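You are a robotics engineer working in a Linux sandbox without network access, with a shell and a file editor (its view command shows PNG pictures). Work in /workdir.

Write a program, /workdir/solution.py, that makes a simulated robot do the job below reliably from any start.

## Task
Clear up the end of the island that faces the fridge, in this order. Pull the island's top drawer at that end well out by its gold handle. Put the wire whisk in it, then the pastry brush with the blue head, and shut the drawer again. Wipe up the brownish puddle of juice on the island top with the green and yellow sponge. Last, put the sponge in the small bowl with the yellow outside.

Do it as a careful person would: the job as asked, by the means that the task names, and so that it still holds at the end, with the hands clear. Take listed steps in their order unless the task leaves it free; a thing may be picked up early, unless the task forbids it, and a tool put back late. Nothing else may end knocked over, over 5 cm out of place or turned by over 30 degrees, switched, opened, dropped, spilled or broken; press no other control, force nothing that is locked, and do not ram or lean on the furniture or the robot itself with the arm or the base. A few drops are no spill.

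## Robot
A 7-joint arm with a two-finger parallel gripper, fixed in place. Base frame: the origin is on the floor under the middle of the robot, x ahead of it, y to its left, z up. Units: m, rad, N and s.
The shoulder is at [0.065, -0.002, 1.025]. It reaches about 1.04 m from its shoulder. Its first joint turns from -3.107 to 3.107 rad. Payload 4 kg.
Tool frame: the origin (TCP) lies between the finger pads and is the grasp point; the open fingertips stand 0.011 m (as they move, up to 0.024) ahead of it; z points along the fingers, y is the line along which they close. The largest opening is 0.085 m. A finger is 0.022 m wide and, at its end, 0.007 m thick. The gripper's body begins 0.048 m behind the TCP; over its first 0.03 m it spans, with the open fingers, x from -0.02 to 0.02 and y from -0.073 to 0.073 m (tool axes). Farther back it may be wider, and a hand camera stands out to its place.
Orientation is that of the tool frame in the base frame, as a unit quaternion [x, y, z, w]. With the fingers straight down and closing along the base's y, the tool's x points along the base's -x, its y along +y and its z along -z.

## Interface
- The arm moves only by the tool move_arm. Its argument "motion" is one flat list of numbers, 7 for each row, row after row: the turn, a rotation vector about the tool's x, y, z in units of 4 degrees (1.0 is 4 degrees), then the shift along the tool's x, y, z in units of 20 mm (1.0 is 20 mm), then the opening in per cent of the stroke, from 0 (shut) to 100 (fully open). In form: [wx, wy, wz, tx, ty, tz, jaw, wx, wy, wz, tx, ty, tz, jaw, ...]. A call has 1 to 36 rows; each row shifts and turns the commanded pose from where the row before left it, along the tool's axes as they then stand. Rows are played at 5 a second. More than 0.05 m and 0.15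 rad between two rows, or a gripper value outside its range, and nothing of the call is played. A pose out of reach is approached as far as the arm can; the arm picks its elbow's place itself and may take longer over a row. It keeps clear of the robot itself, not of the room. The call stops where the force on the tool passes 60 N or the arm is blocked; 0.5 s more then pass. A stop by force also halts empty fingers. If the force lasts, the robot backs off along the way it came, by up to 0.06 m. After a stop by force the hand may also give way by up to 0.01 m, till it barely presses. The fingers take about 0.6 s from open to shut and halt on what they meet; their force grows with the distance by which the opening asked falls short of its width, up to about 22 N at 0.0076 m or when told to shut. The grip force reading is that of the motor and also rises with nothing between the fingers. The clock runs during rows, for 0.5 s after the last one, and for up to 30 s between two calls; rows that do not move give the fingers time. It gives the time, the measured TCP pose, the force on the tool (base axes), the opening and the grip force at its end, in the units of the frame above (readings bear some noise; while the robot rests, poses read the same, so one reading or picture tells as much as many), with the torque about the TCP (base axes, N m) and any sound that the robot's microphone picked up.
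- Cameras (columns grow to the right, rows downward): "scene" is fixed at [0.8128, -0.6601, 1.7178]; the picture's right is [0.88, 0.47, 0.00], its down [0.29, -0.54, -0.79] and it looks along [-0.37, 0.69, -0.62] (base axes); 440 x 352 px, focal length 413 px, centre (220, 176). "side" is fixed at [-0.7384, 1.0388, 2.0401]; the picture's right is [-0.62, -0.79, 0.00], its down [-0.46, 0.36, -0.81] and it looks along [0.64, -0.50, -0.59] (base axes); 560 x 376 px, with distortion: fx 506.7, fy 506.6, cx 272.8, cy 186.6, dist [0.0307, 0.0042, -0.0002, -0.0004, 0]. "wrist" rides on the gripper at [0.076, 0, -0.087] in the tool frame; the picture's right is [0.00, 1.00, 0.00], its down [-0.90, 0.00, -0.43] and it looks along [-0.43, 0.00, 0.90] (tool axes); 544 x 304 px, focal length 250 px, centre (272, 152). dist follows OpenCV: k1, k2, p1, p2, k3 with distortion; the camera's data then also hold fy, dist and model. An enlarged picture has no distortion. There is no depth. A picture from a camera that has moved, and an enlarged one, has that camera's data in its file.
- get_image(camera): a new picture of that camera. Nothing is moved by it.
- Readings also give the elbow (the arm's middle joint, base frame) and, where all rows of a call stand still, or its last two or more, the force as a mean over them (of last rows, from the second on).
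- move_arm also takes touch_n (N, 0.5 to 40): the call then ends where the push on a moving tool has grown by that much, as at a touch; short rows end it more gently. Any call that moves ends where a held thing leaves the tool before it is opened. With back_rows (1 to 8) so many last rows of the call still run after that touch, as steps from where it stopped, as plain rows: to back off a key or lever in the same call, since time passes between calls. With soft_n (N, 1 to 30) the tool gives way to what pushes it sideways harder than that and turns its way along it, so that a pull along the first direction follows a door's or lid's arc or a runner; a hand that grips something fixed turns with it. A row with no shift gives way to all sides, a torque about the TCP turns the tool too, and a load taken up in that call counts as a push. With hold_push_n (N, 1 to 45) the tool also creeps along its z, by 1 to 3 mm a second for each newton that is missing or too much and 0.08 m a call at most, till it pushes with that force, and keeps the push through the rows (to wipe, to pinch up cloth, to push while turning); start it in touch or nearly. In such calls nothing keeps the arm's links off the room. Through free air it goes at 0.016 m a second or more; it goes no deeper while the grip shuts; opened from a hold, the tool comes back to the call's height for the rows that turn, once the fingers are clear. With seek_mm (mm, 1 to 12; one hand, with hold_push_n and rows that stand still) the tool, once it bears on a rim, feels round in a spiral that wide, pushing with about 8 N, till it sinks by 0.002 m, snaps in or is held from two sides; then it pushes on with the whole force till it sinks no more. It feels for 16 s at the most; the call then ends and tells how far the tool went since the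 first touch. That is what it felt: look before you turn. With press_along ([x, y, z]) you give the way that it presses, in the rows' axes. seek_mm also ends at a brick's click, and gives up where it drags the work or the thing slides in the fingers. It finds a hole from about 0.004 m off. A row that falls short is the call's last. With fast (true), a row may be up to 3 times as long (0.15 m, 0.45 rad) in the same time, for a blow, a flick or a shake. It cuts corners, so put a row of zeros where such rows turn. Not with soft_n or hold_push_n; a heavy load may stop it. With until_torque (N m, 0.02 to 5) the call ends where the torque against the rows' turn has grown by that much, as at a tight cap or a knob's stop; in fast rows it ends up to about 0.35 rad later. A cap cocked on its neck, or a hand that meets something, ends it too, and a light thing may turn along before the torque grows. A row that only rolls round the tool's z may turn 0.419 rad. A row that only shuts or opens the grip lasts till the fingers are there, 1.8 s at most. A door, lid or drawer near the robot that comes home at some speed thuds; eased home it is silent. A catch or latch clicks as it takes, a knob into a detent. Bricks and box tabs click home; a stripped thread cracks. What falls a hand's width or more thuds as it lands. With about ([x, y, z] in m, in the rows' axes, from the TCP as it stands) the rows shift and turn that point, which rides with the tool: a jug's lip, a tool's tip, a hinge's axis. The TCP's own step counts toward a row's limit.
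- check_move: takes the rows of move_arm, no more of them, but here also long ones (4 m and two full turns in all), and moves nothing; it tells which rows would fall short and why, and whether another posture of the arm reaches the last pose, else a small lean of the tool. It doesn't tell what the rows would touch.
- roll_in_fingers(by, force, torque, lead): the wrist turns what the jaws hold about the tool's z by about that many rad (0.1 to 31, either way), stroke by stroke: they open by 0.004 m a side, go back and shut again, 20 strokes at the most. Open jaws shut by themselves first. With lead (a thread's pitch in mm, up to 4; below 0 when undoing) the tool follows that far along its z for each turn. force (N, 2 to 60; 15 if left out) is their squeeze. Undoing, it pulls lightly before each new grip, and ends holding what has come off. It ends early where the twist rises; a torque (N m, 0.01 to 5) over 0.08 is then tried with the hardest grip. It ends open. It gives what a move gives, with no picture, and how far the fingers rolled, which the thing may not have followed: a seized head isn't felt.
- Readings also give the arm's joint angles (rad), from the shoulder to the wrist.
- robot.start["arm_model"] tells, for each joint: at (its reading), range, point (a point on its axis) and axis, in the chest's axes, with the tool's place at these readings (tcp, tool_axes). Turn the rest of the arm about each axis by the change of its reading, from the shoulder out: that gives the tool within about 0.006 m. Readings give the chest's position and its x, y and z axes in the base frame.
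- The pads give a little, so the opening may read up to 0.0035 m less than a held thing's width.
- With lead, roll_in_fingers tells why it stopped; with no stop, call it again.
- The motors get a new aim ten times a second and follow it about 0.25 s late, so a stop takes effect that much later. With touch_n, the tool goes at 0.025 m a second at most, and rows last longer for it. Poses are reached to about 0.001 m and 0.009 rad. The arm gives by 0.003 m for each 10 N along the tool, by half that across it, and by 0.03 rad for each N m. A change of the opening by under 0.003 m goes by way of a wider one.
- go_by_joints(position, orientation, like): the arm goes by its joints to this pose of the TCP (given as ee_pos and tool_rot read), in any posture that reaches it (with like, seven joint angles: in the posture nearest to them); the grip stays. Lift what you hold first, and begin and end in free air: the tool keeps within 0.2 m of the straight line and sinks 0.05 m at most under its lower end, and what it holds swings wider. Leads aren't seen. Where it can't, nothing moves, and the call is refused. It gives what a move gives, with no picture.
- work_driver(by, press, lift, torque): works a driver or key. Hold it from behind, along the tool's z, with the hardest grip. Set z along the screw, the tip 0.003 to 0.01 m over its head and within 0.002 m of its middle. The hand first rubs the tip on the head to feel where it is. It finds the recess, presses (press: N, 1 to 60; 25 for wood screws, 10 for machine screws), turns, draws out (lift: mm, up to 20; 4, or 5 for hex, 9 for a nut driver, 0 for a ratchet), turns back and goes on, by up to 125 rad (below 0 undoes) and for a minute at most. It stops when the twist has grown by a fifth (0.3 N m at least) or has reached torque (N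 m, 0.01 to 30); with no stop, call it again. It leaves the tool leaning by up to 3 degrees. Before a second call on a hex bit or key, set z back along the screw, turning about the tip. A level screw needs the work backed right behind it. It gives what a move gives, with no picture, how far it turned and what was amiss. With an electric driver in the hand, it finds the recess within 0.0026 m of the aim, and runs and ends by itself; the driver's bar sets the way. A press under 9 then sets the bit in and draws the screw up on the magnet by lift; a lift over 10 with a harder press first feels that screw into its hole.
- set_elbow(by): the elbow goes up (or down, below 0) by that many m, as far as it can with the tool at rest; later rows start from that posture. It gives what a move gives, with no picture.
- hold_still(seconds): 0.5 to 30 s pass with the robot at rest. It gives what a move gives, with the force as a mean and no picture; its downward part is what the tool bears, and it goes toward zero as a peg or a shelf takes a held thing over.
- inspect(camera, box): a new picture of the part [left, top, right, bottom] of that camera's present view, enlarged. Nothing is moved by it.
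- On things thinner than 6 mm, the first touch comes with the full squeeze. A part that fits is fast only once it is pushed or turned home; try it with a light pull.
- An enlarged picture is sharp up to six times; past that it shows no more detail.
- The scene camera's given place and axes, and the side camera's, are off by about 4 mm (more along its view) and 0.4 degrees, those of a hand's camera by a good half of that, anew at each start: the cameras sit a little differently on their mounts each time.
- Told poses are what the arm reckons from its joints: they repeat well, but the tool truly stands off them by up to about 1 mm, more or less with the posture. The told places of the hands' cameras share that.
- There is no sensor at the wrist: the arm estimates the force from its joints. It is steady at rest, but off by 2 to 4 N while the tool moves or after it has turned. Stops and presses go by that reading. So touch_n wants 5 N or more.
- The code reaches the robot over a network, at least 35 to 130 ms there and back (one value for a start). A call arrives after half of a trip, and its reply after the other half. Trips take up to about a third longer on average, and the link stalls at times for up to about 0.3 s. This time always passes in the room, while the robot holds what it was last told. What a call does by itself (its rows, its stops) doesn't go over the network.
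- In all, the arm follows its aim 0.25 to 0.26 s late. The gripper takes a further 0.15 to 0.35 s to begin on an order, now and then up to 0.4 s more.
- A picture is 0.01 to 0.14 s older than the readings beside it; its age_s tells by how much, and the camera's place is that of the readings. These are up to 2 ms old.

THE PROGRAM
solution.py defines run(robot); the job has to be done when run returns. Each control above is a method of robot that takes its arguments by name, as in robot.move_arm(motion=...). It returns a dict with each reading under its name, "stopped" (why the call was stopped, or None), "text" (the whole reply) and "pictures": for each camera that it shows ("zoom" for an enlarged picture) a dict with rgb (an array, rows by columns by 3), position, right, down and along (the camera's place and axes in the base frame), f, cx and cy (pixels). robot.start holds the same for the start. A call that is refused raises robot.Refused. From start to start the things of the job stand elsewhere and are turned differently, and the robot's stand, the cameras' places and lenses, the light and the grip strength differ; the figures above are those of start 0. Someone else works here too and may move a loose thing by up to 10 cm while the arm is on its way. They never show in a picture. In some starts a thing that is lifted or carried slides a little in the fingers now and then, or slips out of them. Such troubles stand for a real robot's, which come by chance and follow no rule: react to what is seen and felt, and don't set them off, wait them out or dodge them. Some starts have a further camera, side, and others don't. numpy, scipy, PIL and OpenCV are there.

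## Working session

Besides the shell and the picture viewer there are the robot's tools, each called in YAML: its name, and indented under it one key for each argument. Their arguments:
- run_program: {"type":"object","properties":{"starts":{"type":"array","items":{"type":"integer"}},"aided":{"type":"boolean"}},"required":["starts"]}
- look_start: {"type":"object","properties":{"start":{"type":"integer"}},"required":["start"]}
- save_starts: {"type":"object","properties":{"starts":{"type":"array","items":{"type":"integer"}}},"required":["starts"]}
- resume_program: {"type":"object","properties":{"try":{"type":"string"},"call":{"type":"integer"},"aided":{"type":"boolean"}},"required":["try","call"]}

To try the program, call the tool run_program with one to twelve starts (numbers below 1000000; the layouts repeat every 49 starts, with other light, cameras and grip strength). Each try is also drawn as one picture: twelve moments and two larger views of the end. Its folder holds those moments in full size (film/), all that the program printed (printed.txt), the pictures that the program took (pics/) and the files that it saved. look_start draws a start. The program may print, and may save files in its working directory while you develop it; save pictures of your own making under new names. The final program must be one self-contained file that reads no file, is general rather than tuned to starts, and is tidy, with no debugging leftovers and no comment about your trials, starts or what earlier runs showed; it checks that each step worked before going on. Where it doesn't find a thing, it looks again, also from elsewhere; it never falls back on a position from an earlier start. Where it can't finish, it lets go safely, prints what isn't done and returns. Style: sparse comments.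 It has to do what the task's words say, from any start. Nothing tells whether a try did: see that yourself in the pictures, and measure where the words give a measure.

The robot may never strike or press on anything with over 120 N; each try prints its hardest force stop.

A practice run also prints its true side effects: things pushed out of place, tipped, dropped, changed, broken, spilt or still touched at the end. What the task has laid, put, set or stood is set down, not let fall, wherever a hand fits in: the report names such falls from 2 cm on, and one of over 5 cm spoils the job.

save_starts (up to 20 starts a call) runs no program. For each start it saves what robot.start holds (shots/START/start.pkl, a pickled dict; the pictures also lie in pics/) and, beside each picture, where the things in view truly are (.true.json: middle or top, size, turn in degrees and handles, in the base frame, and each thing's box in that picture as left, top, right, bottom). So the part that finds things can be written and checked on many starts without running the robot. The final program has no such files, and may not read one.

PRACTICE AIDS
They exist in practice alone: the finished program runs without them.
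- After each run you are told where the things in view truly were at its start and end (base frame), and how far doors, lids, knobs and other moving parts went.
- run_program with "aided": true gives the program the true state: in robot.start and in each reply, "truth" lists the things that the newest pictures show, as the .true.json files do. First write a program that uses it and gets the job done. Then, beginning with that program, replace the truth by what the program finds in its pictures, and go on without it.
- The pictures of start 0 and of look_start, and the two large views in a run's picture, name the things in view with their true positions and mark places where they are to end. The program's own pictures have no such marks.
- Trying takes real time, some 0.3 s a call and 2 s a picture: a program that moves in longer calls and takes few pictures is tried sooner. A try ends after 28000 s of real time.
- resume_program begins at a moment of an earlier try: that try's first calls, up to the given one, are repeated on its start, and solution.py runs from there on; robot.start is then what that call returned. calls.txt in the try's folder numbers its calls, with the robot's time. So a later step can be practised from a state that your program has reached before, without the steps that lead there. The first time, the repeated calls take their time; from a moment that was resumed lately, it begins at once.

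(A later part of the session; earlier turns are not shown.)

```bash
cd /workdir/dev; cp -r src src_v5; ./mk.sh; wc -l ../solution.py; cat src/a_motion.py src/f_run.py
```

```text
1643 ../solution.py
"""Clear up the island's end: whisk and brush into the drawer, wipe the juice, sponge into the bowl."""
import contextlib
import copy
import itertools
from dataclasses import dataclass
from typing import Callable

import cv2
import numpy as np
from scipy import ndimage, optimize, spatial
from scipy.spatial.transform import Rotation

UP = np.array([0.0, 0.0, 1.0])
CORNERS = np.array(list(itertools.product((1, -1), repeat=3)))
STROKE = 0.085
CAMERA_AT = np.array([0.076, 0.0, -0.087])
CAMERA_TILT = 25.4


class Trouble(Exception):
    """A step did not work."""


class Missing(Trouble):
    """A thing is nowhere to be seen."""


class NoWay(Trouble):
    """The arm can go none of the ways."""


# ---------------------------------------------------------------- geometry

def unit(v):
    v = np.asarray(v, float)
    return v / np.linalg.norm(v)


def level(v):
    return np.array([v[0], v[1], 0.0])


def at_height(p, z):
    return np.array([p[0], p[1], z])


def turn(axis, degrees):
    return Rotation.from_rotvec(unit(axis) * np.radians(degrees)).as_matrix()


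def frame(z, x):
    z = unit(z)
    x = unit(x - z * (x @ z))
    return np.c_[x, np.cross(z, x), z]


def lying(axis):
    """Axes of a thing that lies with its x along this axis."""
    return frame(np.cross(axis, np.cross(UP, axis)), axis)


def between(a, b, n):
    """n poses in even steps after pose a, up to pose b."""
    w = Rotation.from_matrix(a[1].T @ b[1]).as_rotvec()
    parts = np.arange(1, n + 1) / n
    turns = Rotation.from_rotvec(parts[:, None] * w).as_matrix()
    return [(a[0] + (b[0] - a[0]) * k, a[1] @ t) for k, t in zip(parts, turns)]


class Box:
    """A box with rounded edges, which also serves as a rod or a ball."""

    def __init__(self, low, high, origin=np.zeros(3), axes=np.eye(3), radius=0.0):
        self.low, self.high = np.array(low, float), np.array(high, float)
        self.origin, self.axes, self.radius = origin, axes, radius

    def distance(self, points):
        local = (points - self.origin) @ self.axes
        x, y, z = np.moveaxis(np.maximum(self.low - local, local - self.high), -1, 0)
        outside = np.sqrt(np.maximum(x, 0) ** 2 + np.maximum(y, 0) ** 2 + np.maximum(z, 0) ** 2)
        return outside + np.minimum(np.maximum(np.maximum(x, y), z), 0) - self.radius


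class Balls:
    """Balls (x, y, z, radius) that are set at a pose."""

    def __init__(self, balls, origin, axes):
        self.centres, self.radii, self.axes = origin + balls[:, :3] @ axes.T, balls[:, 3], axes

    def distance(self, points):
        return (np.linalg.norm(points[..., None, :] - self.centres, axis=-1) - self.radii).min(-1)

    def reach(self, direction):
        return (self.centres @ direction + self.radii).max()

    def room(self, shapes, shift=(0, 0, 0)):
        """Least distance to the shapes while the balls are moved by shift."""
        steps = np.linspace(0, 1, int(np.linalg.norm(shift) / 0.015) + 1)[:, None, None]
        return clearance(self.centres + steps * np.asarray(shift), self.radii, shapes).min()


def room_along(balls, way, shapes):
    """Least distance to the shapes while the balls are carried through the poses."""
    poses = [pose for a, b in zip(way, way[1:]) for pose in between(a, b, 6)]
    return clearance(np.array([Balls(balls, *pose).centres for pose in poses]), balls[:, 3], shapes).min()


def clearance(centres, radii, boxes):
    least = np.full(centres.shape[:-1], 1.0)
    for box in boxes:
        least = np.minimum(least, box.distance(centres))
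    return (least - radii).min(-1)


# ---------------------------------------------------------------- the robot's own shape

PLATE = Box([-0.095, -0.135, 0.0], [0.162, 0.214, 0.74])
MAST = Box([-0.06, 0.167, 0.0], [-0.06, 0.167, 1.5], radius=0.035)
HEAD = Box([-0.04, 0.19, 1.54], [-0.04, 0.19, 1.54], radius=0.12)
FOOT = Box([0.06, 0.0, 0.0], [0.06, 0.0, 1.025], radius=0.07)


def tip_reach(width):
    """How far the fingertips stand ahead of the TCP at this opening."""
    return np.sqrt(0.0575 ** 2 - (width / 2 - 0.0055) ** 2) - 0.0331


def hand_balls(width):
    """The hand as balls (x, y, z, radius) in the tool frame."""
    tip, half, swing = tip_reach(width), width / 2, 0.8 * (1 - width / STROKE)
    joint = np.array([half + 0.0257, tip - 0.0575, 0.006])
    knuckle = np.array([0.0306 + 0.0317 * np.cos(swing - 0.12), 0.0317 * np.sin(swing - 0.12) - 0.083, 0.007])
    finger = [(half + 0.004, tip - 0.004, 0.004), (half + 0.005, tip - 0.018, 0.005),
              (half + 0.009, tip - 0.036, 0.008), *np.linspace(joint, knuckle, 4)]
    balls = [(x, side * y, z, r) for y, z, r in finger for side in (1, -1) for x in (0.007, -0.007)]
    balls += [(0, 0, -0.07, 0.022), (0, 0, -0.105, 0.039), (0, 0, -0.14, 0.042), (0, 0, -0.18, 0.046),
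              (0, 0, -0.22, 0.046), (0, 0, -0.26, 0.048), (0.082, 0, -0.1, 0.022), (-0.04, 0, -0.125, 0.022),
              (-0.047, 0, -0.101, 0.014), (0.055, 0.025, -0.17, 0.025), (0.055, -0.025, -0.17, 0.025)]
    return np.array(balls)


class Chain:
    """Kinematics of the arm, for many postures at once."""

    ARM_RADII = np.array([0.055, 0.055, 0.055, 0.075, 0.055, 0.05, 0.05, 0.065])

    def __init__(self, start):
        model, chest = start["arm_model"], np.array(start["chest position"])
        self.rest = np.array(model["at"])
        self.low, self.high = np.array(model["range"]).T
        self.points = np.array(model["point"]) + chest
        self.axes = np.array([unit(a) for a in model["axis"]])
        self.tcp = np.array(model["tcp"]) + chest
        self.tool = Rotation.from_quat(start["tool_rot"]).as_matrix()
        self.shoulder = at_height(self.points[0], self.points[1][2])

    def forward(self, q):
        change = (np.atleast_2d(q) - self.rest)[:, :, None, None]
        rot, shift = np.tile(np.eye(3), (len(change), 1, 1)), np.zeros((len(change), 3))
        points, axes = [], []
        for k, (point, axis) in enumerate(zip(self.points, self.axes)):
            points.append(rot @ point + shift)
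            axes.append(rot @ axis)
            cross = np.cross(np.eye(3), axis)
            rot = rot @ (np.eye(3) + np.sin(change[:, k]) * cross + (1 - np.cos(change[:, k])) * (cross @ cross))
            shift = points[-1] - rot @ point
        return np.stack(points, 1), np.stack(axes, 1), rot @ self.tcp + shift, rot @ self.tool

    def solve(self, q, position, rot, rounds):
        for left in range(rounds, -1, -1):
            points, axes, p, r = self.forward(q)
            miss = np.c_[position - p, 0.3 * Rotation.from_matrix(rot @ r.transpose(0, 2, 1)).as_rotvec()]
            if not left:
                return q, np.linalg.norm(miss, axis=1)
            jac = np.concatenate([np.cross(axes, p[:, None] - points), 0.3 * axes], 2)
            step = (jac @ np.linalg.solve(jac.transpose(0, 2, 1) @ jac + 2e-4 * np.eye(6), miss[:, :, None]))[:, :, 0]
            q = np.clip(q + step / np.maximum(1, 2 * np.abs(step).max(1, keepdims=True)), self.low, self.high)

    def margin(self, q):
        return np.minimum(q - self.low, self.high - q).min(-1)

    def room(self, q, boxes, hand=None):
        """Least distance of the arm to the boxes and to the robot; the hand's too if its balls are given."""
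        points, _, p, r = self.forward(q)
        shoulder, elbow, wrist = points[:, 1], points[:, 3], points[:, 5]
        arm = np.stack([shoulder + (elbow - shoulder) * k for k in (0.35, 0.55, 0.75, 1)]
                       + [elbow + (wrist - elbow) * k for k in (0.25, 0.5, 0.75, 1)], 1)
        least = clearance(arm, self.ARM_RADII, [PLATE, MAST, HEAD, *boxes])
        bulk = p[:, None] + np.array([[0, 0, -0.03], [0.03, 0, -0.1], [0.02, 0, -0.19]]) @ r.transpose(0, 2, 1)
        least = np.minimum(least, clearance(bulk, 0.07, [PLATE, MAST, HEAD, FOOT]))
        least = np.minimum(least, np.linalg.norm(bulk[:, :, None] - arm[:, None, :3], axis=-1).min((1, 2)) - 0.125)
        if hand is not None:
            least = np.minimum(least, clearance(p[:, None] + hand[:, :3] @ r.transpose(0, 2, 1), hand[:, 3], boxes))
        return least


# ---------------------------------------------------------------- motion

class Arm:
    def __init__(self, robot):
        self.robot = robot
        self.chain = Chain(robot.start)
        self.random = np.random.default_rng(0)
        self.note(robot.start)
        self.opening = min(self.width, STROKE)

    def note(self, reply):
        self.p = np.array(reply["ee_pos"])
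        self.rot = Rotation.from_quat(reply["tool_rot"]).as_matrix()
        self.q = np.array(reply["joint angles"])
        self.width, self.squeeze = reply["gripper_width"], reply["grip_force"]
        self.short = "out of reach" in reply["text"]
        self.stopped = reply["stopped"]
        return not (self.short or self.stopped)

    def rows(self, way, step, swing):
        rows, last = [], (self.p, self.rot)
        for goal in way:
            angle = Rotation.from_matrix(last[1].T @ goal[1]).magnitude()
            count = int(max(np.linalg.norm(goal[0] - last[0]) / step, angle / swing)) + 1
            for pose in between(last, goal, count):
                spin = Rotation.from_matrix(last[1].T @ pose[1]).as_rotvec(degrees=True) / 4
                rows.append([*spin, *(last[1].T @ (pose[0] - last[0]) / 0.02), 100 * (self.opening / STROKE)])
                last = pose
        return np.array(rows)

    def follow(self, way, step=0.035, swing=0.13, **options):
        """Go through the poses; tells whether the last one was reached."""
        rows = self.rows(way, step, swing)
        return all(self.note(self.robot.move_arm(motion=rows[k:k + 36].ravel().tolist(), **options))
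                   for k in range(0, len(rows), 36))

    def move(self, p, rot=None, **options):
        return self.follow([(p, self.rot if rot is None else rot)], **options)

    def grip(self, opening):
        self.opening = float(np.clip(opening, 0, STROKE))
        self.note(self.robot.move_arm(motion=[0, 0, 0, 0, 0, 0, 100 * (self.opening / STROKE)] * 2))

    def rank(self, ways, costs, boxes, seeds=10, stay=False):
        """Rate equally long ways of poses; gives (cost, index, first posture) of those that can be gone, best first."""
        chain = self.chain
        if not ways:
            return []
        seeds = 1 if stay else seeds
        index = np.repeat(np.arange(len(ways)), seeds)
        places = np.array([[pose[0] for pose in way] for way in ways])
        turns = np.array([[pose[1] for pose in way] for way in ways])
        q = self.random.normal([0, 0.6, 0, 1.3, 0, 1.0, 0], [0.4, 0.3, 0.6, 0.3, 0.9, 0.4, 1.7], (len(index), 7))
        toward = places[index, 0] - chain.shoulder
        q[:, 0] += np.arctan2(toward[:, 1], toward[:, 0])
        q[::seeds] = self.q
        q = np.clip(q, chain.low, chain.high)
        first, margin, room = None, np.full(len(q), 1.0), np.full(len(q), 1.0)
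        for k in range(places.shape[1]):
            q, miss = chain.solve(q, places[index, k], turns[index, k], 5 if k else 25)
            first = q if first is None else first
            margin, room = np.minimum(margin, chain.margin(q)), np.minimum(room, chain.room(q, boxes))
            keep = (miss < 0.002) & (margin > 0.03) & (room > 0)
            q, first, index, margin, room = q[keep], first[keep], index[keep], margin[keep], room[keep]
            if not len(q):
                return []
        total = (np.array(costs)[index] + 12 * np.maximum(0, 0.5 - margin) ** 2 + 40 * np.maximum(0, 0.05 - room)
                 + 0.1 * np.linalg.norm(first - self.q, axis=1) + 0.2 * np.abs(first[:, 2]) + 0.5 * (first[:, 5] < 0))
        best = {}
        for k in np.argsort(total):
            best.setdefault(index[k], (total[k], index[k], first[k]))
        return list(best.values())

    def route(self, goal, boxes, wanted):
        """Corner postures of a clear path to the goal, from two random trees that grow toward each other."""
        chain, start, hand = self.chain, self.q, hand_balls(max(self.width, self.opening))
        ends = chain.room(np.array([start, goal]), boxes, hand) - 0.004

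        def free(a, b):
            q = np.linspace(a, b, int(np.abs(b - a).max() / 0.04) + 2)
            need = np.minimum(ends[0] + 0.04 * np.abs(q - start).max(1), ends[1] + 0.04 * np.abs(q - goal).max(1))
            return (chain.room(q, boxes, hand) > np.minimum(need, wanted)).all()

        def nearest(tree, q):
            return min(tree, key=lambda branch: np.abs(branch[-1] - q).sum())

        path, trees = [start, goal], [[[start]], [[goal]]]
        for k in range(0 if free(start, goal) else 1000):
            path = None
            aim = start + (goal - start) * self.random.uniform() + self.random.normal(0, 0.3 + k / 800, 7)
            aim = np.clip(aim, chain.low + 0.15, chain.high - 0.15)
            branch = nearest(trees[k % 2], aim)
            new = branch[-1] + (aim - branch[-1]) * min(1, 0.4 / np.linalg.norm(aim - branch[-1]))
            if free(branch[-1], new):
                trees[k % 2].append(branch + [new])
                other = nearest(trees[1 - k % 2], new)
                if free(new, other[-1]):
                    path = (branch + [new] + other[::-1])[::-1 if k % 2 else 1]
                    break
        if path is None:
            return None
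        path = [q for a, b in zip(path, path[1:]) for q in np.linspace(a, b, 5)[1:]]
        corners = [start]
        while path:
            k = next(k for k in range(len(path) - 1, -1, -1) if k == 0 or free(corners[-1], path[k]))
            corners.append(path[k])
            path = path[k + 1:]
        return corners

    def settle(self, q):
        """Take up the posture q, which is close by."""
        _, _, p, rot = self.chain.forward(q)
        try:
            return self.note(self.robot.go_by_joints(
                position=p[0].tolist(), orientation=Rotation.from_matrix(rot[0]).as_quat().tolist(), like=q.tolist()))
        except self.robot.Refused:
            return np.linalg.norm(self.p - p[0]) < 0.01

    def travel(self, goal, boxes):
        """Take the empty hand through free air to a posture."""
        corners = self.route(goal, boxes, 0.035) or self.route(goal, boxes, 0.018)
        if corners is None:
            return False
        for a, b in zip(corners, corners[1:]):
            stages = np.linspace(a, b, int(np.abs((b - a) * [1, 1, 1, 1, 0.8, 0.8, 0.4]).max() / 0.8) + 2)
            for before, q in zip(stages, stages[1:]):
                _, _, p, rot = self.chain.forward(np.linspace(before, q, 5)[1:])
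                arrived = self.follow(list(zip(p, rot)))
                if self.stopped or ((not arrived or np.abs(self.q - q).max() > 0.12) and not self.settle(q)):
                    return False
        return True

    def begin(self, ways, costs, boxes, seeds=10, on_the_way=None):
        """Go to the first pose of the best way; gives its index."""
        for _, index, q in self.rank(ways, costs, boxes, seeds)[:5]:
            if self.travel(q, on_the_way or boxes):
                return index
        raise NoWay("the arm finds no way there")


def camera_pose(target, along, distance, picture_up):
    """Tool pose that shows the target a little above the middle of the hand camera's picture."""
    rot = frame(along, picture_up) @ turn([0, 1, 0], CAMERA_TILT - 6)
    return target - unit(along) * distance - rot @ CAMERA_AT, rot


def run(robot):
    job, undone = Job(robot), []

    def step(name, action, *arguments):
        try:
            action(*arguments)
            return True
        except (Trouble, robot.Refused) as trouble:
            undone.append(f"{name} ({trouble})")
            job.let_go()
            return False

    if step("the whole job", job.survey):
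        if step("pulling the drawer well out and putting the whisk and the brush in", job.open_drawer):
            for thing in (WHISK, BRUSH):
                step(f"putting the {thing.name} in the drawer", job.stow, thing)
        if job.drawer and job.drawer.out > 0.003:
            step("shutting the drawer", job.shut_drawer)
        step("wiping up the juice", job.wipe)
        step("putting the sponge in the bowl", job.put_sponge_away)
    print("Not done: " + "; ".join(undone) if undone else "All done.")
```

```bash
cd /workdir/dev; sed -n 248,292p src/e_job.py; cat src/b_view.py
```

```text
                      for _, k, _ in ranked)
            plans = sum(itertools.islice(filter(None, offers), 12), [])
            arm.opening = thing.openings[0]
            hold, way, _ = plans[arm.begin([p[1] for p in plans], [p[2] for p in plans], self.surroundings(), 5)]
            closer = thing.refind(self.picture(), self.island, sight)
            if (closer or seen_twice) and self.grasp(hold, closer or sight, seen_twice):
                return way[2:]
        raise Trouble(f"the {thing.name} could not be gripped")

    def grasp(self, hold, sight, sure):
        """Lower the hand round the thing, and shut it if that still lies there."""
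        arm, thing, (grip, rot) = self.arm, hold.thing, hold.approach(sight, 0)
        arm.opening = hold.opening
        if arm.move(*hold.approach(sight, 0.04)):
            arm.move(grip, rot, step=0.005, touch_n=8)
        if np.linalg.norm(arm.p - grip) < 0.005 and (thing.refind(self.picture(), self.island, sight) or sure):
            arm.grip(thing.squeezed)
            if self.feels(thing):
                self.hold, self.set_down_at = hold, (arm.p, arm.rot)
                return True
            arm.grip(hold.opening)
        arm.move(*hold.approach(sight, 0.08))
        return False

    def feels(self, thing):
        if thing.squeezed:
            return self.arm.squeeze > 2
        return abs(self.arm.width - thing.width) < 0.007

    def note_release(self):
        """The held thing has left the hand: it is to be looked for under it."""
        hold, self.hold = self.hold, None
        axes = self.arm.rot @ hold.rot.T
        place = at_height(self.arm.p - axes @ hold.tcp, self.island.top)
        self.sighted[hold.thing] = Sighting(place, unit(level(axes[:, 0])))

    def check_hold(self):
        thing = self.hold.thing
        if not self.feels(thing):
            self.note_release()
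            raise Trouble(f"the {thing.name} slipped out")

    def carry(self, way, step=0.03, **options):
        arrived = self.arm.follow(way, step, **options)
        self.check_hold()


# ---------------------------------------------------------------- pictures

class Grid:
    """A raster of points on a plane."""

    def __init__(self, centre, half, step, across=(1.0, 0.0, 0.0), along=None):
        self.centre, self.step = np.array(centre, float), step
        self.across = np.array(across, float)
        self.along = np.cross(UP, across) if along is None else along
        self.half = np.round(np.broadcast_to(half, 2) / step).astype(int)
        self.x, self.y = np.meshgrid(*[np.arange(-n, n + 1) * step for n in self.half])
        self.points = self.centre + self.x[..., None] * self.across + self.y[..., None] * self.along

    def place(self, column, row):
        return self.centre + self.step * ((column - self.half[0]) * self.across + (row - self.half[1]) * self.along)


class View:
    """A picture with its camera."""

    def __init__(self, picture):
        self.rgb = np.ascontiguousarray(picture["rgb"])
        self.position = np.array(picture["position"], float)
        self.axes = np.array([picture["right"], picture["down"], picture["along"]], float)
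        self.focal = np.array([picture["f"], picture.get("fy", picture["f"])])
        self.middle = np.array([picture["cx"], picture["cy"]]) - 0.5
        self.barrel = picture["dist"][0] if "dist" in picture else 0.0
        self.open = np.ones(self.rgb.shape[:2], np.uint8)

    def project(self, points):
        local = (points - self.position) @ self.axes.T
        flat = np.clip(local[..., :2] / np.maximum(local[..., 2:], 1e-4), -20, 20)
        return flat * (1 + self.barrel * np.minimum((flat ** 2).sum(-1, keepdims=True), 2)) * self.focal + self.middle

    def rays(self, pixels):
        flat = (np.asarray(pixels, float) - self.middle) / self.focal
        return flat / (1 + self.barrel * (flat ** 2).sum(-1, keepdims=True)) @ self.axes[:2] + self.axes[2]

    def onto(self, pixels, z):
        rays = self.rays(pixels)
        return self.position + rays * (z - self.position[2]) / np.minimum(rays[..., 2:], -1e-3)

    def mounted(self, offset):
        """This view with its camera shifted and turned along its own axes."""
        other = copy.copy(self)
        other.position = self.position + offset[:3] @ self.axes
        other.axes = Rotation.from_rotvec(offset[3:]).as_matrix() @ self.axes
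        return other

    def outline(self, points):
        return cv2.fillConvexPoly(np.zeros_like(self.open), cv2.convexHull(self.project(points).astype(np.int32)), 1)

    def hide(self, balls):
        corners = CORNERS[:, None] @ balls.axes.T
        self.open = self.open & ~self.outline((balls.centres + (balls.radii[:, None] + 0.002) * corners).reshape(-1, 3))

    def hide_fingers(self, p, rot, width):
        balls = hand_balls(width)
        for side in (1, -1):
            self.hide(Balls(balls[(balls[:, 2] > -0.098) & (side * balls[:, 1] > 0)], p, rot))
        return self

    def sample(self, points, image=None):
        """The picture's values at a raster of points, and which of these are in sight."""
        at = self.project(points).astype(np.float32)
        image = (self.rgb if image is None else image).astype(np.float32)
        return (cv2.remap(image, at, None, cv2.INTER_LINEAR, borderMode=cv2.BORDER_REPLICATE),
                cv2.remap(self.open, at, None, cv2.INTER_NEAREST) > 0)


def blur(image, sigma):
    return cv2.GaussianBlur(np.asarray(image, np.float32), (0, 0), sigma)


def tones(rgb):
    """Logarithms of brightness, of red over green and of green over blue."""
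    r, g, b = np.moveaxis(np.log(np.asarray(rgb, np.float32) + 8), -1, 0)
    return g, r - g, g - b


def blobs(mask, least):
    labels, count = ndimage.label(mask, np.ones((3, 3)))
    sizes = np.bincount(labels.ravel(), minlength=count + 1)[1:]
    return [labels == k + 1 for k in np.argsort(-sizes) if sizes[k] >= least]


def morph(mask, operation, size):
    kernel = cv2.getStructuringElement(cv2.MORPH_ELLIPSE, (size, size))
    return cv2.morphologyEx(mask.astype(np.uint8), operation, kernel) > 0


class Colours:
    """A picture's tones, measured against those of its ground."""

    def __init__(self, rgb, ground=True):
        own = tones(rgb)
        ground = ground & (own[1] > -0.2)
        self.ground = [np.median(tone[ground]) if ground.any() else 0 for tone in own]
        self.light, self.red, self.yellow = (tone - usual for tone, usual in zip(own, self.ground))
        self.green = (self.red < -0.24) & (self.yellow > -0.12)
        self.blue = (blur(self.yellow, 0.8) < -0.3) & (self.red < -0.04) & (self.light > -1.5)
        self.bright_yellow = (self.yellow > 0.45) & (np.abs(self.red - 0.04) < 0.2) & (self.light > -1.1)
        self.plain = ~morph(self.blue | self.green, cv2.MORPH_DILATE, 5)

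    def greyness(self):
        return np.clip((-self.yellow - 0.02) / np.clip(0.55 * self.ground[2], 0.05, 0.2), 0, 1) * self.plain

    def steeliness(self):
        """Steel is grey where it shines and dark where it does not."""
        dark = np.clip((-self.light - 0.3) / 0.3, 0, 1) * (self.plain & (self.red < 0.08))
        return np.minimum(self.greyness() + dark / 2, 1)

    def woodenness(self):
        """Stone whose red is at the camera's limit reads less red than it is."""
        lost = max(0, 0.12 - self.ground[1]) * (self.ground[0] + self.ground[1] > np.log(255))
        return np.clip((self.red - lost) / 0.13, 0, 2.2)

    def sponginess(self):
        return self.green | ((self.yellow > 0.22) & (self.red < 0.04) & ~self.bright_yellow)


# ---------------------------------------------------------------- the island

def agreement(views, grid):
    """Per point, how alike the views' fine patterns are, summed over their pairs, and the number of pairs."""
    details = []
    for view in views:
        grey, seen = view.sample(grid.points, blur(view.rgb.mean(2), 0.8))
        detail = blur(grey, 0.7) - blur(grey, 2.5)
        details.append((detail / np.sqrt(blur(detail ** 2, 3) + 1.5), seen, view.position))
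    total, pairs = np.zeros(grid.x.shape), np.zeros(grid.x.shape)
    for (a, seen_a, eye_a), (b, seen_b, eye_b) in itertools.combinations(details, 2):
        if np.linalg.norm(eye_a - eye_b) > 0.08:
            total += a * b * (seen_a & seen_b)
            pairs += seen_a & seen_b
    return total, pairs


def top_height(views, centre):
    """The height at which the stone's pattern is the same in all views."""
    best = centre[2]
    for span, step in ((0.12, 0.006), (0.006, 0.001)):
        heights = best + np.arange(-span, span + step / 2, step)
        best = max(heights, key=lambda z: agreement(views, Grid(at_height(centre, z), 0.25, 0.003))[0].sum())
    return best


def mount_offset(views, centre):
    """How the hand camera sits on its mount, from specks of the stone seen in several views."""
    grid, matches = Grid(centre, 0.3, 0.0015), []
    for pair in itertools.combinations(views, 2):
        total, pairs = agreement(pair, Grid(centre, 0.3, 0.003))
        stone = ndimage.binary_erosion((pairs > 0) & (blur(total, 5) > 0.1), iterations=4).astype(np.uint8)
        greys = [view.sample(grid.points)[0].mean(2) for view in pair]
        a, b = (np.clip(128 + 400 * (blur(g, 1) / (blur(g, 7) + 1) - 1), 0, 255).astype(np.uint8) for g in greys)
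        specks = cv2.goodFeaturesToTrack(a, 200, 0.01, 10, mask=cv2.resize(stone, a.shape[::-1]))
        if specks is not None:
            found, good, _ = cv2.calcOpticalFlowPyrLK(a, b, specks, None, winSize=(17, 17), maxLevel=1)
            good = good.ravel() > 0
            matches.append([(view, view.project(grid.place(at[good, :, 0], at[good, :, 1])))
                            for view, at in zip(pair, (specks, found))])
    play = np.array([0.0025] * 3 + [0.004] * 3)

    def misfit(x):
        gaps = [np.subtract(*[view.mounted(x * play).onto(pixels, centre[2])[:, :2] for view, pixels in match])
                for match in matches]
        return np.concatenate([0.2 * x] + [gap.ravel() / 0.004 for gap in gaps])

    x = optimize.least_squares(misfit, np.zeros(6), loss="soft_l1", f_scale=0.1).x
    return x * play if np.abs(x).max() < 4 else np.zeros(6)


def rough_corner(views, centre, stand):
    """The right-angled corner, turned to the robot, that best holds the stone: its place and the front's direction."""
    grid = Grid(centre, 0.55, 0.003)
    total, pairs = agreement(views, grid)
    vote = blur((total - 0.25 * pairs) / np.maximum(pairs, 1), 1.5)[::2, ::2]
    points, best = grid.points[::2, ::2].reshape(-1, 3) - centre, (0, None, None)
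    bins = np.arange(-0.8, 0.8, 0.005)
    for degrees in range(-70, 71):
        u = turn(UP, degrees - 45) @ unit(level(centre - stand))
        v = np.cross(UP, u)
        votes = np.histogram2d(points @ u, points @ v, [bins, bins], weights=vote.ravel())[0]
        held = votes[::-1, ::-1].cumsum(0).cumsum(1)[::-1, ::-1]
        i, j = np.unravel_index(held.argmax(), held.shape)
        if held[i, j] > best[0]:
            best = held[i, j], centre + u * (bins[i] + 0.012) + v * (bins[j] + 0.012), u
    return best[1:] if best[0] > 300 else None


def sharpest_line(views, start, along, length, play, inward):
    """The straight edge next to a level line: a point on it, its direction and its strength."""
    grid = Grid(start + along * length / 2, (length / 2, play + 0.004), 0.001, along, inward)
    steps, seen_by = np.zeros(grid.x.shape), np.zeros(grid.x.shape)
    for view in views:
        rgb, seen = view.sample(grid.points)
        seen = ndimage.binary_erosion(seen, iterations=3, border_value=1)
        light, red, yellow = (np.gradient(cv2.GaussianBlur(t, (0, 0), 8, sigmaY=1), axis=0) for t in tones(rgb))
        weight = seen * (1.0 if (view.position - start) @ inward > 0 else 0.15)
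        steps += weight * np.sqrt(np.sqrt(light ** 2 + 9 * red ** 2 + 2 * yellow ** 2))
        seen_by += weight
    steps -= seen_by * steps.sum() / max(seen_by.sum(), 1)
    columns = np.arange(0, steps.shape[1], 4)
    ends = np.array(list(itertools.product(np.arange(4, steps.shape[0] - 4, 0.5), repeat=2)))
    rows = ends[:, :1] + (ends[:, 1:] - ends[:, :1]) * columns / columns[-1]
    score = ndimage.map_coordinates(steps, [rows, np.broadcast_to(columns, rows.shape)], order=1).mean(1)
    a, b = grid.place(0, ends[score.argmax(), 0]), grid.place(columns[-1], ends[score.argmax(), 1])
    return a, unit(b - a), score.max()


@dataclass
class Island:
    """The top's corner; u runs along the side with the drawers, v from that side into the island."""
    corner: np.ndarray
    u: np.ndarray
    size: tuple = (3.0, 1.0)

    def __post_init__(self):
        self.v = np.cross(UP, self.u)
        self.axes = np.c_[self.u, self.v, UP]
        self.top = self.corner[2]

    def point(self, u, v, z=0.0):
        return self.corner + self.axes @ [u, v, z]

    def local(self, points):
        return (points - self.corner) @ self.axes

    def holds(self, points, margin=0.0):
        at = self.local(points)[..., :2]
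        return ((at > margin) & (at < np.subtract(self.size, margin))).all(-1)

    def box(self, low, high):
        return Box(low, high, self.corner, self.axes)


def fit_edges(views, corner, u):
    """The island whose two edges run next to this guess, or None."""
    on_front, u, front = sharpest_line(views, corner, u, 0.55, 0.07, np.cross(UP, u))
    on_end, v, end = sharpest_line(views, corner, np.cross(UP, u), 0.4, 0.05, u)
    if min(front, end) < 0.12 or abs(u @ v) > 0.04:
        return None
    return Island(on_front + u * ((on_end + 0.15 * v - on_front) @ u), u)
```

```bash
cd /workdir/dev; cat src/c_find.py
```

```text
# ---------------------------------------------------------------- finding the things

USUAL_TOP = 0.9
SPONGE_SIZE = np.array([0.09, 0.06, 0.032])
BOWL_RADIUS, BOWL_HEIGHT = 0.075, 0.068


@dataclass
class Sighting:
    """Where a thing lies on a surface; a utensil's axis points from its handle to its head."""
    place: np.ndarray
    axis: np.ndarray
    score: float = 1.0


class Map(Colours):
    """A view laid flat on a level plane above a surface."""

    def __init__(self, view, surface, height, step, centre=None, half=0.42):
        centre = surface.point(0.36, 0.34) if centre is None else centre
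        self.surface = surface
        self.grid = Grid(at_height(centre, surface.top + height), half, step, surface.u)
        self.rgb, self.seen = view.sample(self.grid.points)
        self.on_top = self.seen & surface.holds(self.grid.points)
        super().__init__(self.rgb, self.on_top)

    def juice(self):
        return (blur(self.red, 0.7) > 0.1) & (blur(self.yellow, 0.7) > 0.09) & self.on_top & ~self.bright_yellow

    def glare(self):
        return morph(blur(self.greyness() * (self.light > 0), 3) > 0.9, cv2.MORPH_DILATE, 15)

    def strip(self, image, pose, xs, ys):
        """The image along a strip at pose (column, row, angle); xs and ys in metres."""
        x, y = np.meshgrid(np.divide(xs, self.grid.step), np.divide(ys, self.grid.step))
        c, s = np.cos(pose[2]), np.sin(pose[2])
        return ndimage.map_coordinates(image, [pose[1] + s * x + c * y, pose[0] + c * x - s * y], order=1)

    def sighting(self, pose, score):
        axis = np.cos(pose[2]) * self.grid.across + np.sin(pose[2]) * self.grid.along
        return Sighting(at_height(self.grid.place(*pose[:2]), self.surface.top), axis, score)


def guess_work_place(view, shoulder):
    """Where the colours of sponge, brush and bowl gather within reach, at a worktop's usual height."""
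    colours, spots = Colours(blur(view.rgb, 0.7)), []
    for name, least, most in (("green", 0.0015, 0.012), ("blue", 0.0002, 0.004), ("bright_yellow", 0.0003, 0.015)):
        for blob in blobs(morph(getattr(colours, name), cv2.MORPH_CLOSE, 3), 6)[:40]:
            pixel = np.array(ndimage.center_of_mass(blob)[::-1])
            place, right, below = view.onto(pixel + [[0, 0], [1, 0], [0, 1]], USUAL_TOP + 0.02)
            area = blob.sum() * np.linalg.norm(np.cross(right - place, below - place))
            if least < area < most and 0.24 < np.linalg.norm(level(place - shoulder)) < 1.1:
                spots.append((name, place))
    groups = []
    for name, place in sorted(spots, key=lambda spot: np.linalg.norm(spot[1] - shoulder)):
        nearest_last = sorted(spots, key=lambda spot: -np.linalg.norm(spot[1] - place))
        if name == "green":
            groups.append({n: p for n, p in nearest_last if np.linalg.norm(p - place) < 0.55})
    group = max(groups, key=len, default={})
    if len(group) < 2:
        return None
    return at_height((group["green"] + group.get("blue", group["green"])) / 2, USUAL_TOP)


def climb(score, pose):
    simplex = np.array(pose, float) + np.r_[np.zeros((1, 3)), np.diag([1.5, 1.5, 0.05])]
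    result = optimize.minimize(lambda x: -score(x), pose, method="Nelder-Mead",
                               options={"initial_simplex": simplex, "xatol": 0.002, "maxfev": 200})
    return result.x, -result.fun


def whisk_along(flat, steel, light, pose):
    """Slide a whisk along this line; gives its score there, how well handle and wires show, and its pose."""
    step = flat.grid.step
    xs, shifts = np.arange(-0.2, 0.26, step), np.arange(-0.066, 0.0661, step)
    left, middle, right = (flat.strip(steel, pose, xs, ys).mean(0)
                           for ys in ([-0.015, -0.012], np.linspace(-0.008, 0.008, 7), [0.012, 0.015]))
    rod = middle - np.minimum(left, right)
    patch = flat.strip(light, pose, xs, np.arange(-0.021, 0.0211, step))
    across, along = (np.nan_to_num(np.abs(ndimage.convolve(patch, kernel))).mean(0)
                     for kernel in (np.outer([1, -2, 1], [0.2] * 5), np.outer([0.2] * 5, [1, -2, 1])))

    def mean(profile, start, end):
        window = (xs > shifts[:, None] + start) & (xs < shifts[:, None] + end)
        return window @ profile / window.sum(1)

    def lines(start, end):
        return mean(across - along, start, end) / (mean(across + along, start, end) + 0.02)

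    handle, wires = mean(middle - np.maximum(left, right), -0.058, 0.058), lines(0.075, 0.19)
    butt = mean(rod, -0.058, -0.04) - mean(rod, -0.082, -0.064) - np.maximum(lines(-0.12, -0.075), 0)
    score = mean(rod, -0.058, 0.058) + wires + butt / 2
    k = score.argmax()
    return score[k], handle[k], wires[k], pose + shifts[k] / step * np.array([np.cos(pose[2]), np.sin(pose[2]), 0])


def find_whisk(view, surface):
    """Its handle is a steel rod; the wires tell its way round. The place is the handle's middle."""
    flat = Map(view, surface, 0.014, 0.0015)
    steel = blur(flat.steeliness() * flat.seen, 0.6)
    light = np.where(flat.seen & surface.holds(flat.grid.points, 0.015), flat.light, np.nan)
    coarse = blur(steel, 1)[::2, ::2]
    x, y = np.meshgrid(*[np.arange(-22, 23) * 0.003] * 2)
    angles, rods = np.radians(np.arange(0, 180, 6)), []
    for angle in angles:
        along, across = x * np.cos(angle) + y * np.sin(angle), y * np.cos(angle) - x * np.sin(angle)
        band = ((np.abs(along) < 0.055) & (np.abs(across) < 0.007)).astype(np.float32)
        middle = cv2.filter2D(coarse, -1, band / band.sum())
        aside = np.round([7 * np.cos(angle), -7 * np.sin(angle)]).astype(int)
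        rods.append(middle - np.maximum(np.roll(middle, aside, (0, 1)), np.roll(middle, -aside, (0, 1))))
    fit = np.max(rods, 0) * np.isfinite(light[::2, ::2])
    length = np.linspace(-0.054, 0.054, 37)

    def rod(pose):
        return (flat.strip(steel, pose, length, np.linspace(-0.008, 0.008, 7)).mean()
                - flat.strip(steel, pose, length, [-0.015, -0.012, 0.012, 0.015]).mean())

    found = []
    for _ in range(4):
        row, column = np.unravel_index(fit.argmax(), fit.shape)
        if fit[row, column] < 0.25:
            break
        line, _ = climb(rod, [2 * column, 2 * row, angles[np.argmax([r[row, column] for r in rods])]])
        score, handle, wires, pose = max((whisk_along(flat, steel, light, line + [0, 0, half]) for half in (0, np.pi)),
                                         key=lambda match: match[0])
        in_sight = flat.strip(flat.seen.astype(float), pose, np.linspace(-0.085, 0.13, 40), [-0.01, 0.01]).min()
        sight = flat.sighting(pose, score + handle + wires)
        if handle > 0.2 and wires > 0.22 and sight.score > 1.7 and in_sight > 0.9 and surface.holds(sight.place, 0.015):
            found.append(sight)
        cv2.circle(fit, (int(column), int(row)), 14, 0, -1)
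    return max(found, key=lambda s: s.score, default=None)


def find_brush(view, surface):
    """The blue head with the wooden handle that leads away from it. The place is the brush's middle."""
    flat = Map(view, surface, 0.008, 0.0015)
    length, found = np.linspace(-0.095, 0.035, 40), []
    for head in blobs(morph(flat.blue & flat.seen, cv2.MORPH_CLOSE, 5), 350)[:4]:
        shape = blur(np.where(head, 1, np.where(flat.on_top, flat.woodenness(), 0.3)), 0.8)
        blueness = blur(head, 1.5)

        def handle(pose):
            return (flat.strip(shape, pose, length, np.linspace(-0.008, 0.008, 5)).mean()
                    - flat.strip(shape, pose, length, [-0.016, -0.013, 0.013, 0.016]).mean())

        def whole(pose):
            return handle(pose) + flat.strip(blueness, pose, np.linspace(0.047, 0.103, 15), [-0.017, 0, 0.017]).mean()

        row, column = ndimage.center_of_mass(head)
        back = 0.075 / flat.grid.step
        pose, score = climb(whole, max(([column - back * np.cos(a), row - back * np.sin(a), a]
                                        for a in np.radians(np.arange(0, 360, 3))), key=whole))
        if head.sum() < 1600 and handle(pose) > 0.25 and surface.holds(flat.grid.place(*pose[:2]), -0.01):
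            found.append(flat.sighting(pose, score))
    return max(found, key=lambda s: s.score, default=None)


def find_sponge(view, surface):
    """Its green face, or else its outline where it lies with the yellow face up."""
    flat = Map(view, surface, SPONGE_SIZE[2], 0.0015)
    near_top = flat.seen & surface.holds(flat.grid.points, -0.04)
    for worth, mask in ((1.0, flat.green), (0.5, flat.sponginess())):
        for blob in blobs(morph(morph(mask & near_top, cv2.MORPH_CLOSE, 5), cv2.MORPH_OPEN, 5), 1200):
            (column, row), size, degrees = cv2.minAreaRect(cv2.findNonZero(blob.astype(np.uint8)))
            off = np.abs(np.sort(size)[::-1] * flat.grid.step - SPONGE_SIZE[:2]).max()
            if off < 0.014 / worth and blob.sum() > 0.8 * size[0] * size[1]:
                return flat.sighting([column, row, np.radians(degrees + 90 * (size[0] < size[1]))], worth - 10 * off)
    return None


def yellow_outside(views, place):
    """The share of yellow round a bowl's rim at this place, in the view that shows most of it."""
    grid = Grid(place + UP * BOWL_HEIGHT, 0.2, 0.002)
    ring = np.abs(np.hypot(grid.x, grid.y) - BOWL_RADIUS) < 0.016
    samples = (view.sample(grid.points) for view in views)
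    return max((Colours(rgb, seen).bright_yellow & seen)[ring].mean() for rgb, seen in samples)


def rim_share(view, place):
    """The share of a bowl's rim at this place that shows as pale within a yellower edge, and the share in sight."""
    spokes = Rotation.from_rotvec(np.outer(np.radians(np.arange(360)), UP)).apply([1, 0, 0])
    radii = BOWL_RADIUS + np.arange(-0.013, 0.0051, 0.001)
    rgb, seen = view.sample(place + BOWL_HEIGHT * UP + spokes[:, None] * radii[:, None])
    _, red, yellow = (tone.reshape(60, 6, -1).mean(1) for tone in tones(rgb))
    seen = seen.reshape(60, -1).all(1) & (red.min(1) > -0.15)
    inside, edge = yellow[:, :7], yellow[:, 9:].max(1)
    return (seen & (edge > inside.mean(1) + 0.04 + 2 * np.ptp(inside, axis=1))).mean(), seen.mean()


def find_rims(view, surface, centre=None, half=0.42, least=0.3):
    """White discs of the small bowl's size; the score is the share of the rim that shows."""
    flat = Map(view, surface, BOWL_HEIGHT, 0.002, centre, half)
    grey = np.where(flat.seen & ~morph(flat.green, cv2.MORPH_DILATE, 5), flat.greyness(), np.nan)
    slopes = np.nan_to_num(np.gradient(blur(grey, 0.7))).astype(np.float32)
    offsets = np.mgrid[-42:43, -42:43] * 0.002
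    ring = np.exp(-((np.hypot(*offsets) - BOWL_RADIUS + 0.003) / 0.003) ** 2)
    fit = surface.holds(flat.grid.points) * sum(cv2.filter2D(slope, -1, -ring * offset)
                                                for slope, offset in zip(slopes, offsets))
    for _ in range(4):
        row, column = np.unravel_index(fit.argmax(), fit.shape)
        rim = flat.sighting([column, row, 0], 0)
        rim.score, in_sight = rim_share(view, rim.place)
        if rim.score > max(least, 0.6 * in_sight):
            yield rim
        cv2.circle(fit, (int(column), int(row)), 25, 0, -1)


def find_puddle(view, surface):
    """Points of the largest broad patch of brown that has stone in sight all round it."""
    flat = Map(view, surface, 0.001, 0.002)
    inland = flat.seen & surface.holds(flat.grid.points, 0.006)
    for blob in blobs(morph(flat.juice(), cv2.MORPH_OPEN, 5), 300):
        with_glints = ndimage.binary_fill_holes(morph(blob, cv2.MORPH_CLOSE, 15))
        whole = inland[morph(blob, cv2.MORPH_DILATE, 5)].all()
        if whole and ndimage.distance_transform_edt(with_glints).max() > 9 and np.median(flat.red[blob]) < 0.35:
            return flat.grid.points[with_glints]
    return None


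def bare_spots(view, surface, near):
    """Places by the front edge where nothing lies, the barest and nearest first."""
    flat = Map(view, surface, 0.0, 0.002)
    tint = np.maximum(np.abs(blur(flat.red, 1)) / 0.07, np.abs(blur(flat.yellow, 1)) / 0.1)
    odd = morph(tint > max(1, 2.5 * np.median(tint[flat.on_top])), cv2.MORPH_OPEN, 7)
    room = ndimage.distance_transform_edt(flat.on_top & ~odd) * flat.grid.step
    worth = 1 + np.minimum(room, 0.07) - 0.2 * np.linalg.norm(flat.grid.points - near, axis=-1)
    worth *= (room > 0.035) & (surface.local(flat.grid.points)[..., 1] < 0.2)
    while worth.any():
        row, column = np.unravel_index(worth.argmax(), worth.shape)
        yield flat.grid.place(column, row)
        cv2.circle(worth, (int(column), int(row)), 30, 0, -1)


def find_bar(view, island, out):
    """The topmost level gold bar nearest to the island's end, as seen against an upright plane so far out."""
    grid = Grid(island.point(0.45, -out, -0.17), (0.42, 0.125), 0.001, island.u, -UP)
    rgb, seen = view.sample(grid.points)
    gold = morph((blur(Colours(rgb, seen).yellow, 0.8) > 0.11) & seen, cv2.MORPH_CLOSE, 5)
    bars = []
    for blob in blobs(cv2.morphologyEx(gold.astype(np.uint8), cv2.MORPH_OPEN, np.ones((1, 61), np.uint8)), 500):
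        rows, columns = np.nonzero(blob)
        whole = seen[morph(blob, cv2.MORPH_DILATE, 5)].all()
        if whole and 100 < np.ptp(columns) < 220 and 9 < len(rows) / np.ptp(columns) < 35:
            bars.append(grid.place((columns.min() + columns.max()) / 2, rows.mean()))
    return min(bars, key=lambda p: island.local(p) @ [1, 0, -1], default=None)


def cross_rays(origins, points):
    """Where lines of sight meet, and how far the worst of them passes by."""
    across = [np.eye(3) - np.outer(unit(p - o), unit(p - o)) for o, p in zip(origins, points)]
    meet = np.linalg.solve(sum(across), sum(a @ o for a, o in zip(across, origins)))
    return meet, max(np.linalg.norm(a @ (meet - o)) for a, o in zip(across, origins))
```

```bash
cd /workdir; md5sum solution.py; grep -n -i -E "truth|open\(|pickle|imwrite|debug|print\(" solution.py; awk 'length>120{print FNR}' solution.py
```

```text
b5c8283097bbb66acdd18e98106f63e2  solution.py
1643:    print("Not done: " + "; ".join(undone) if undone else "All done.")
```

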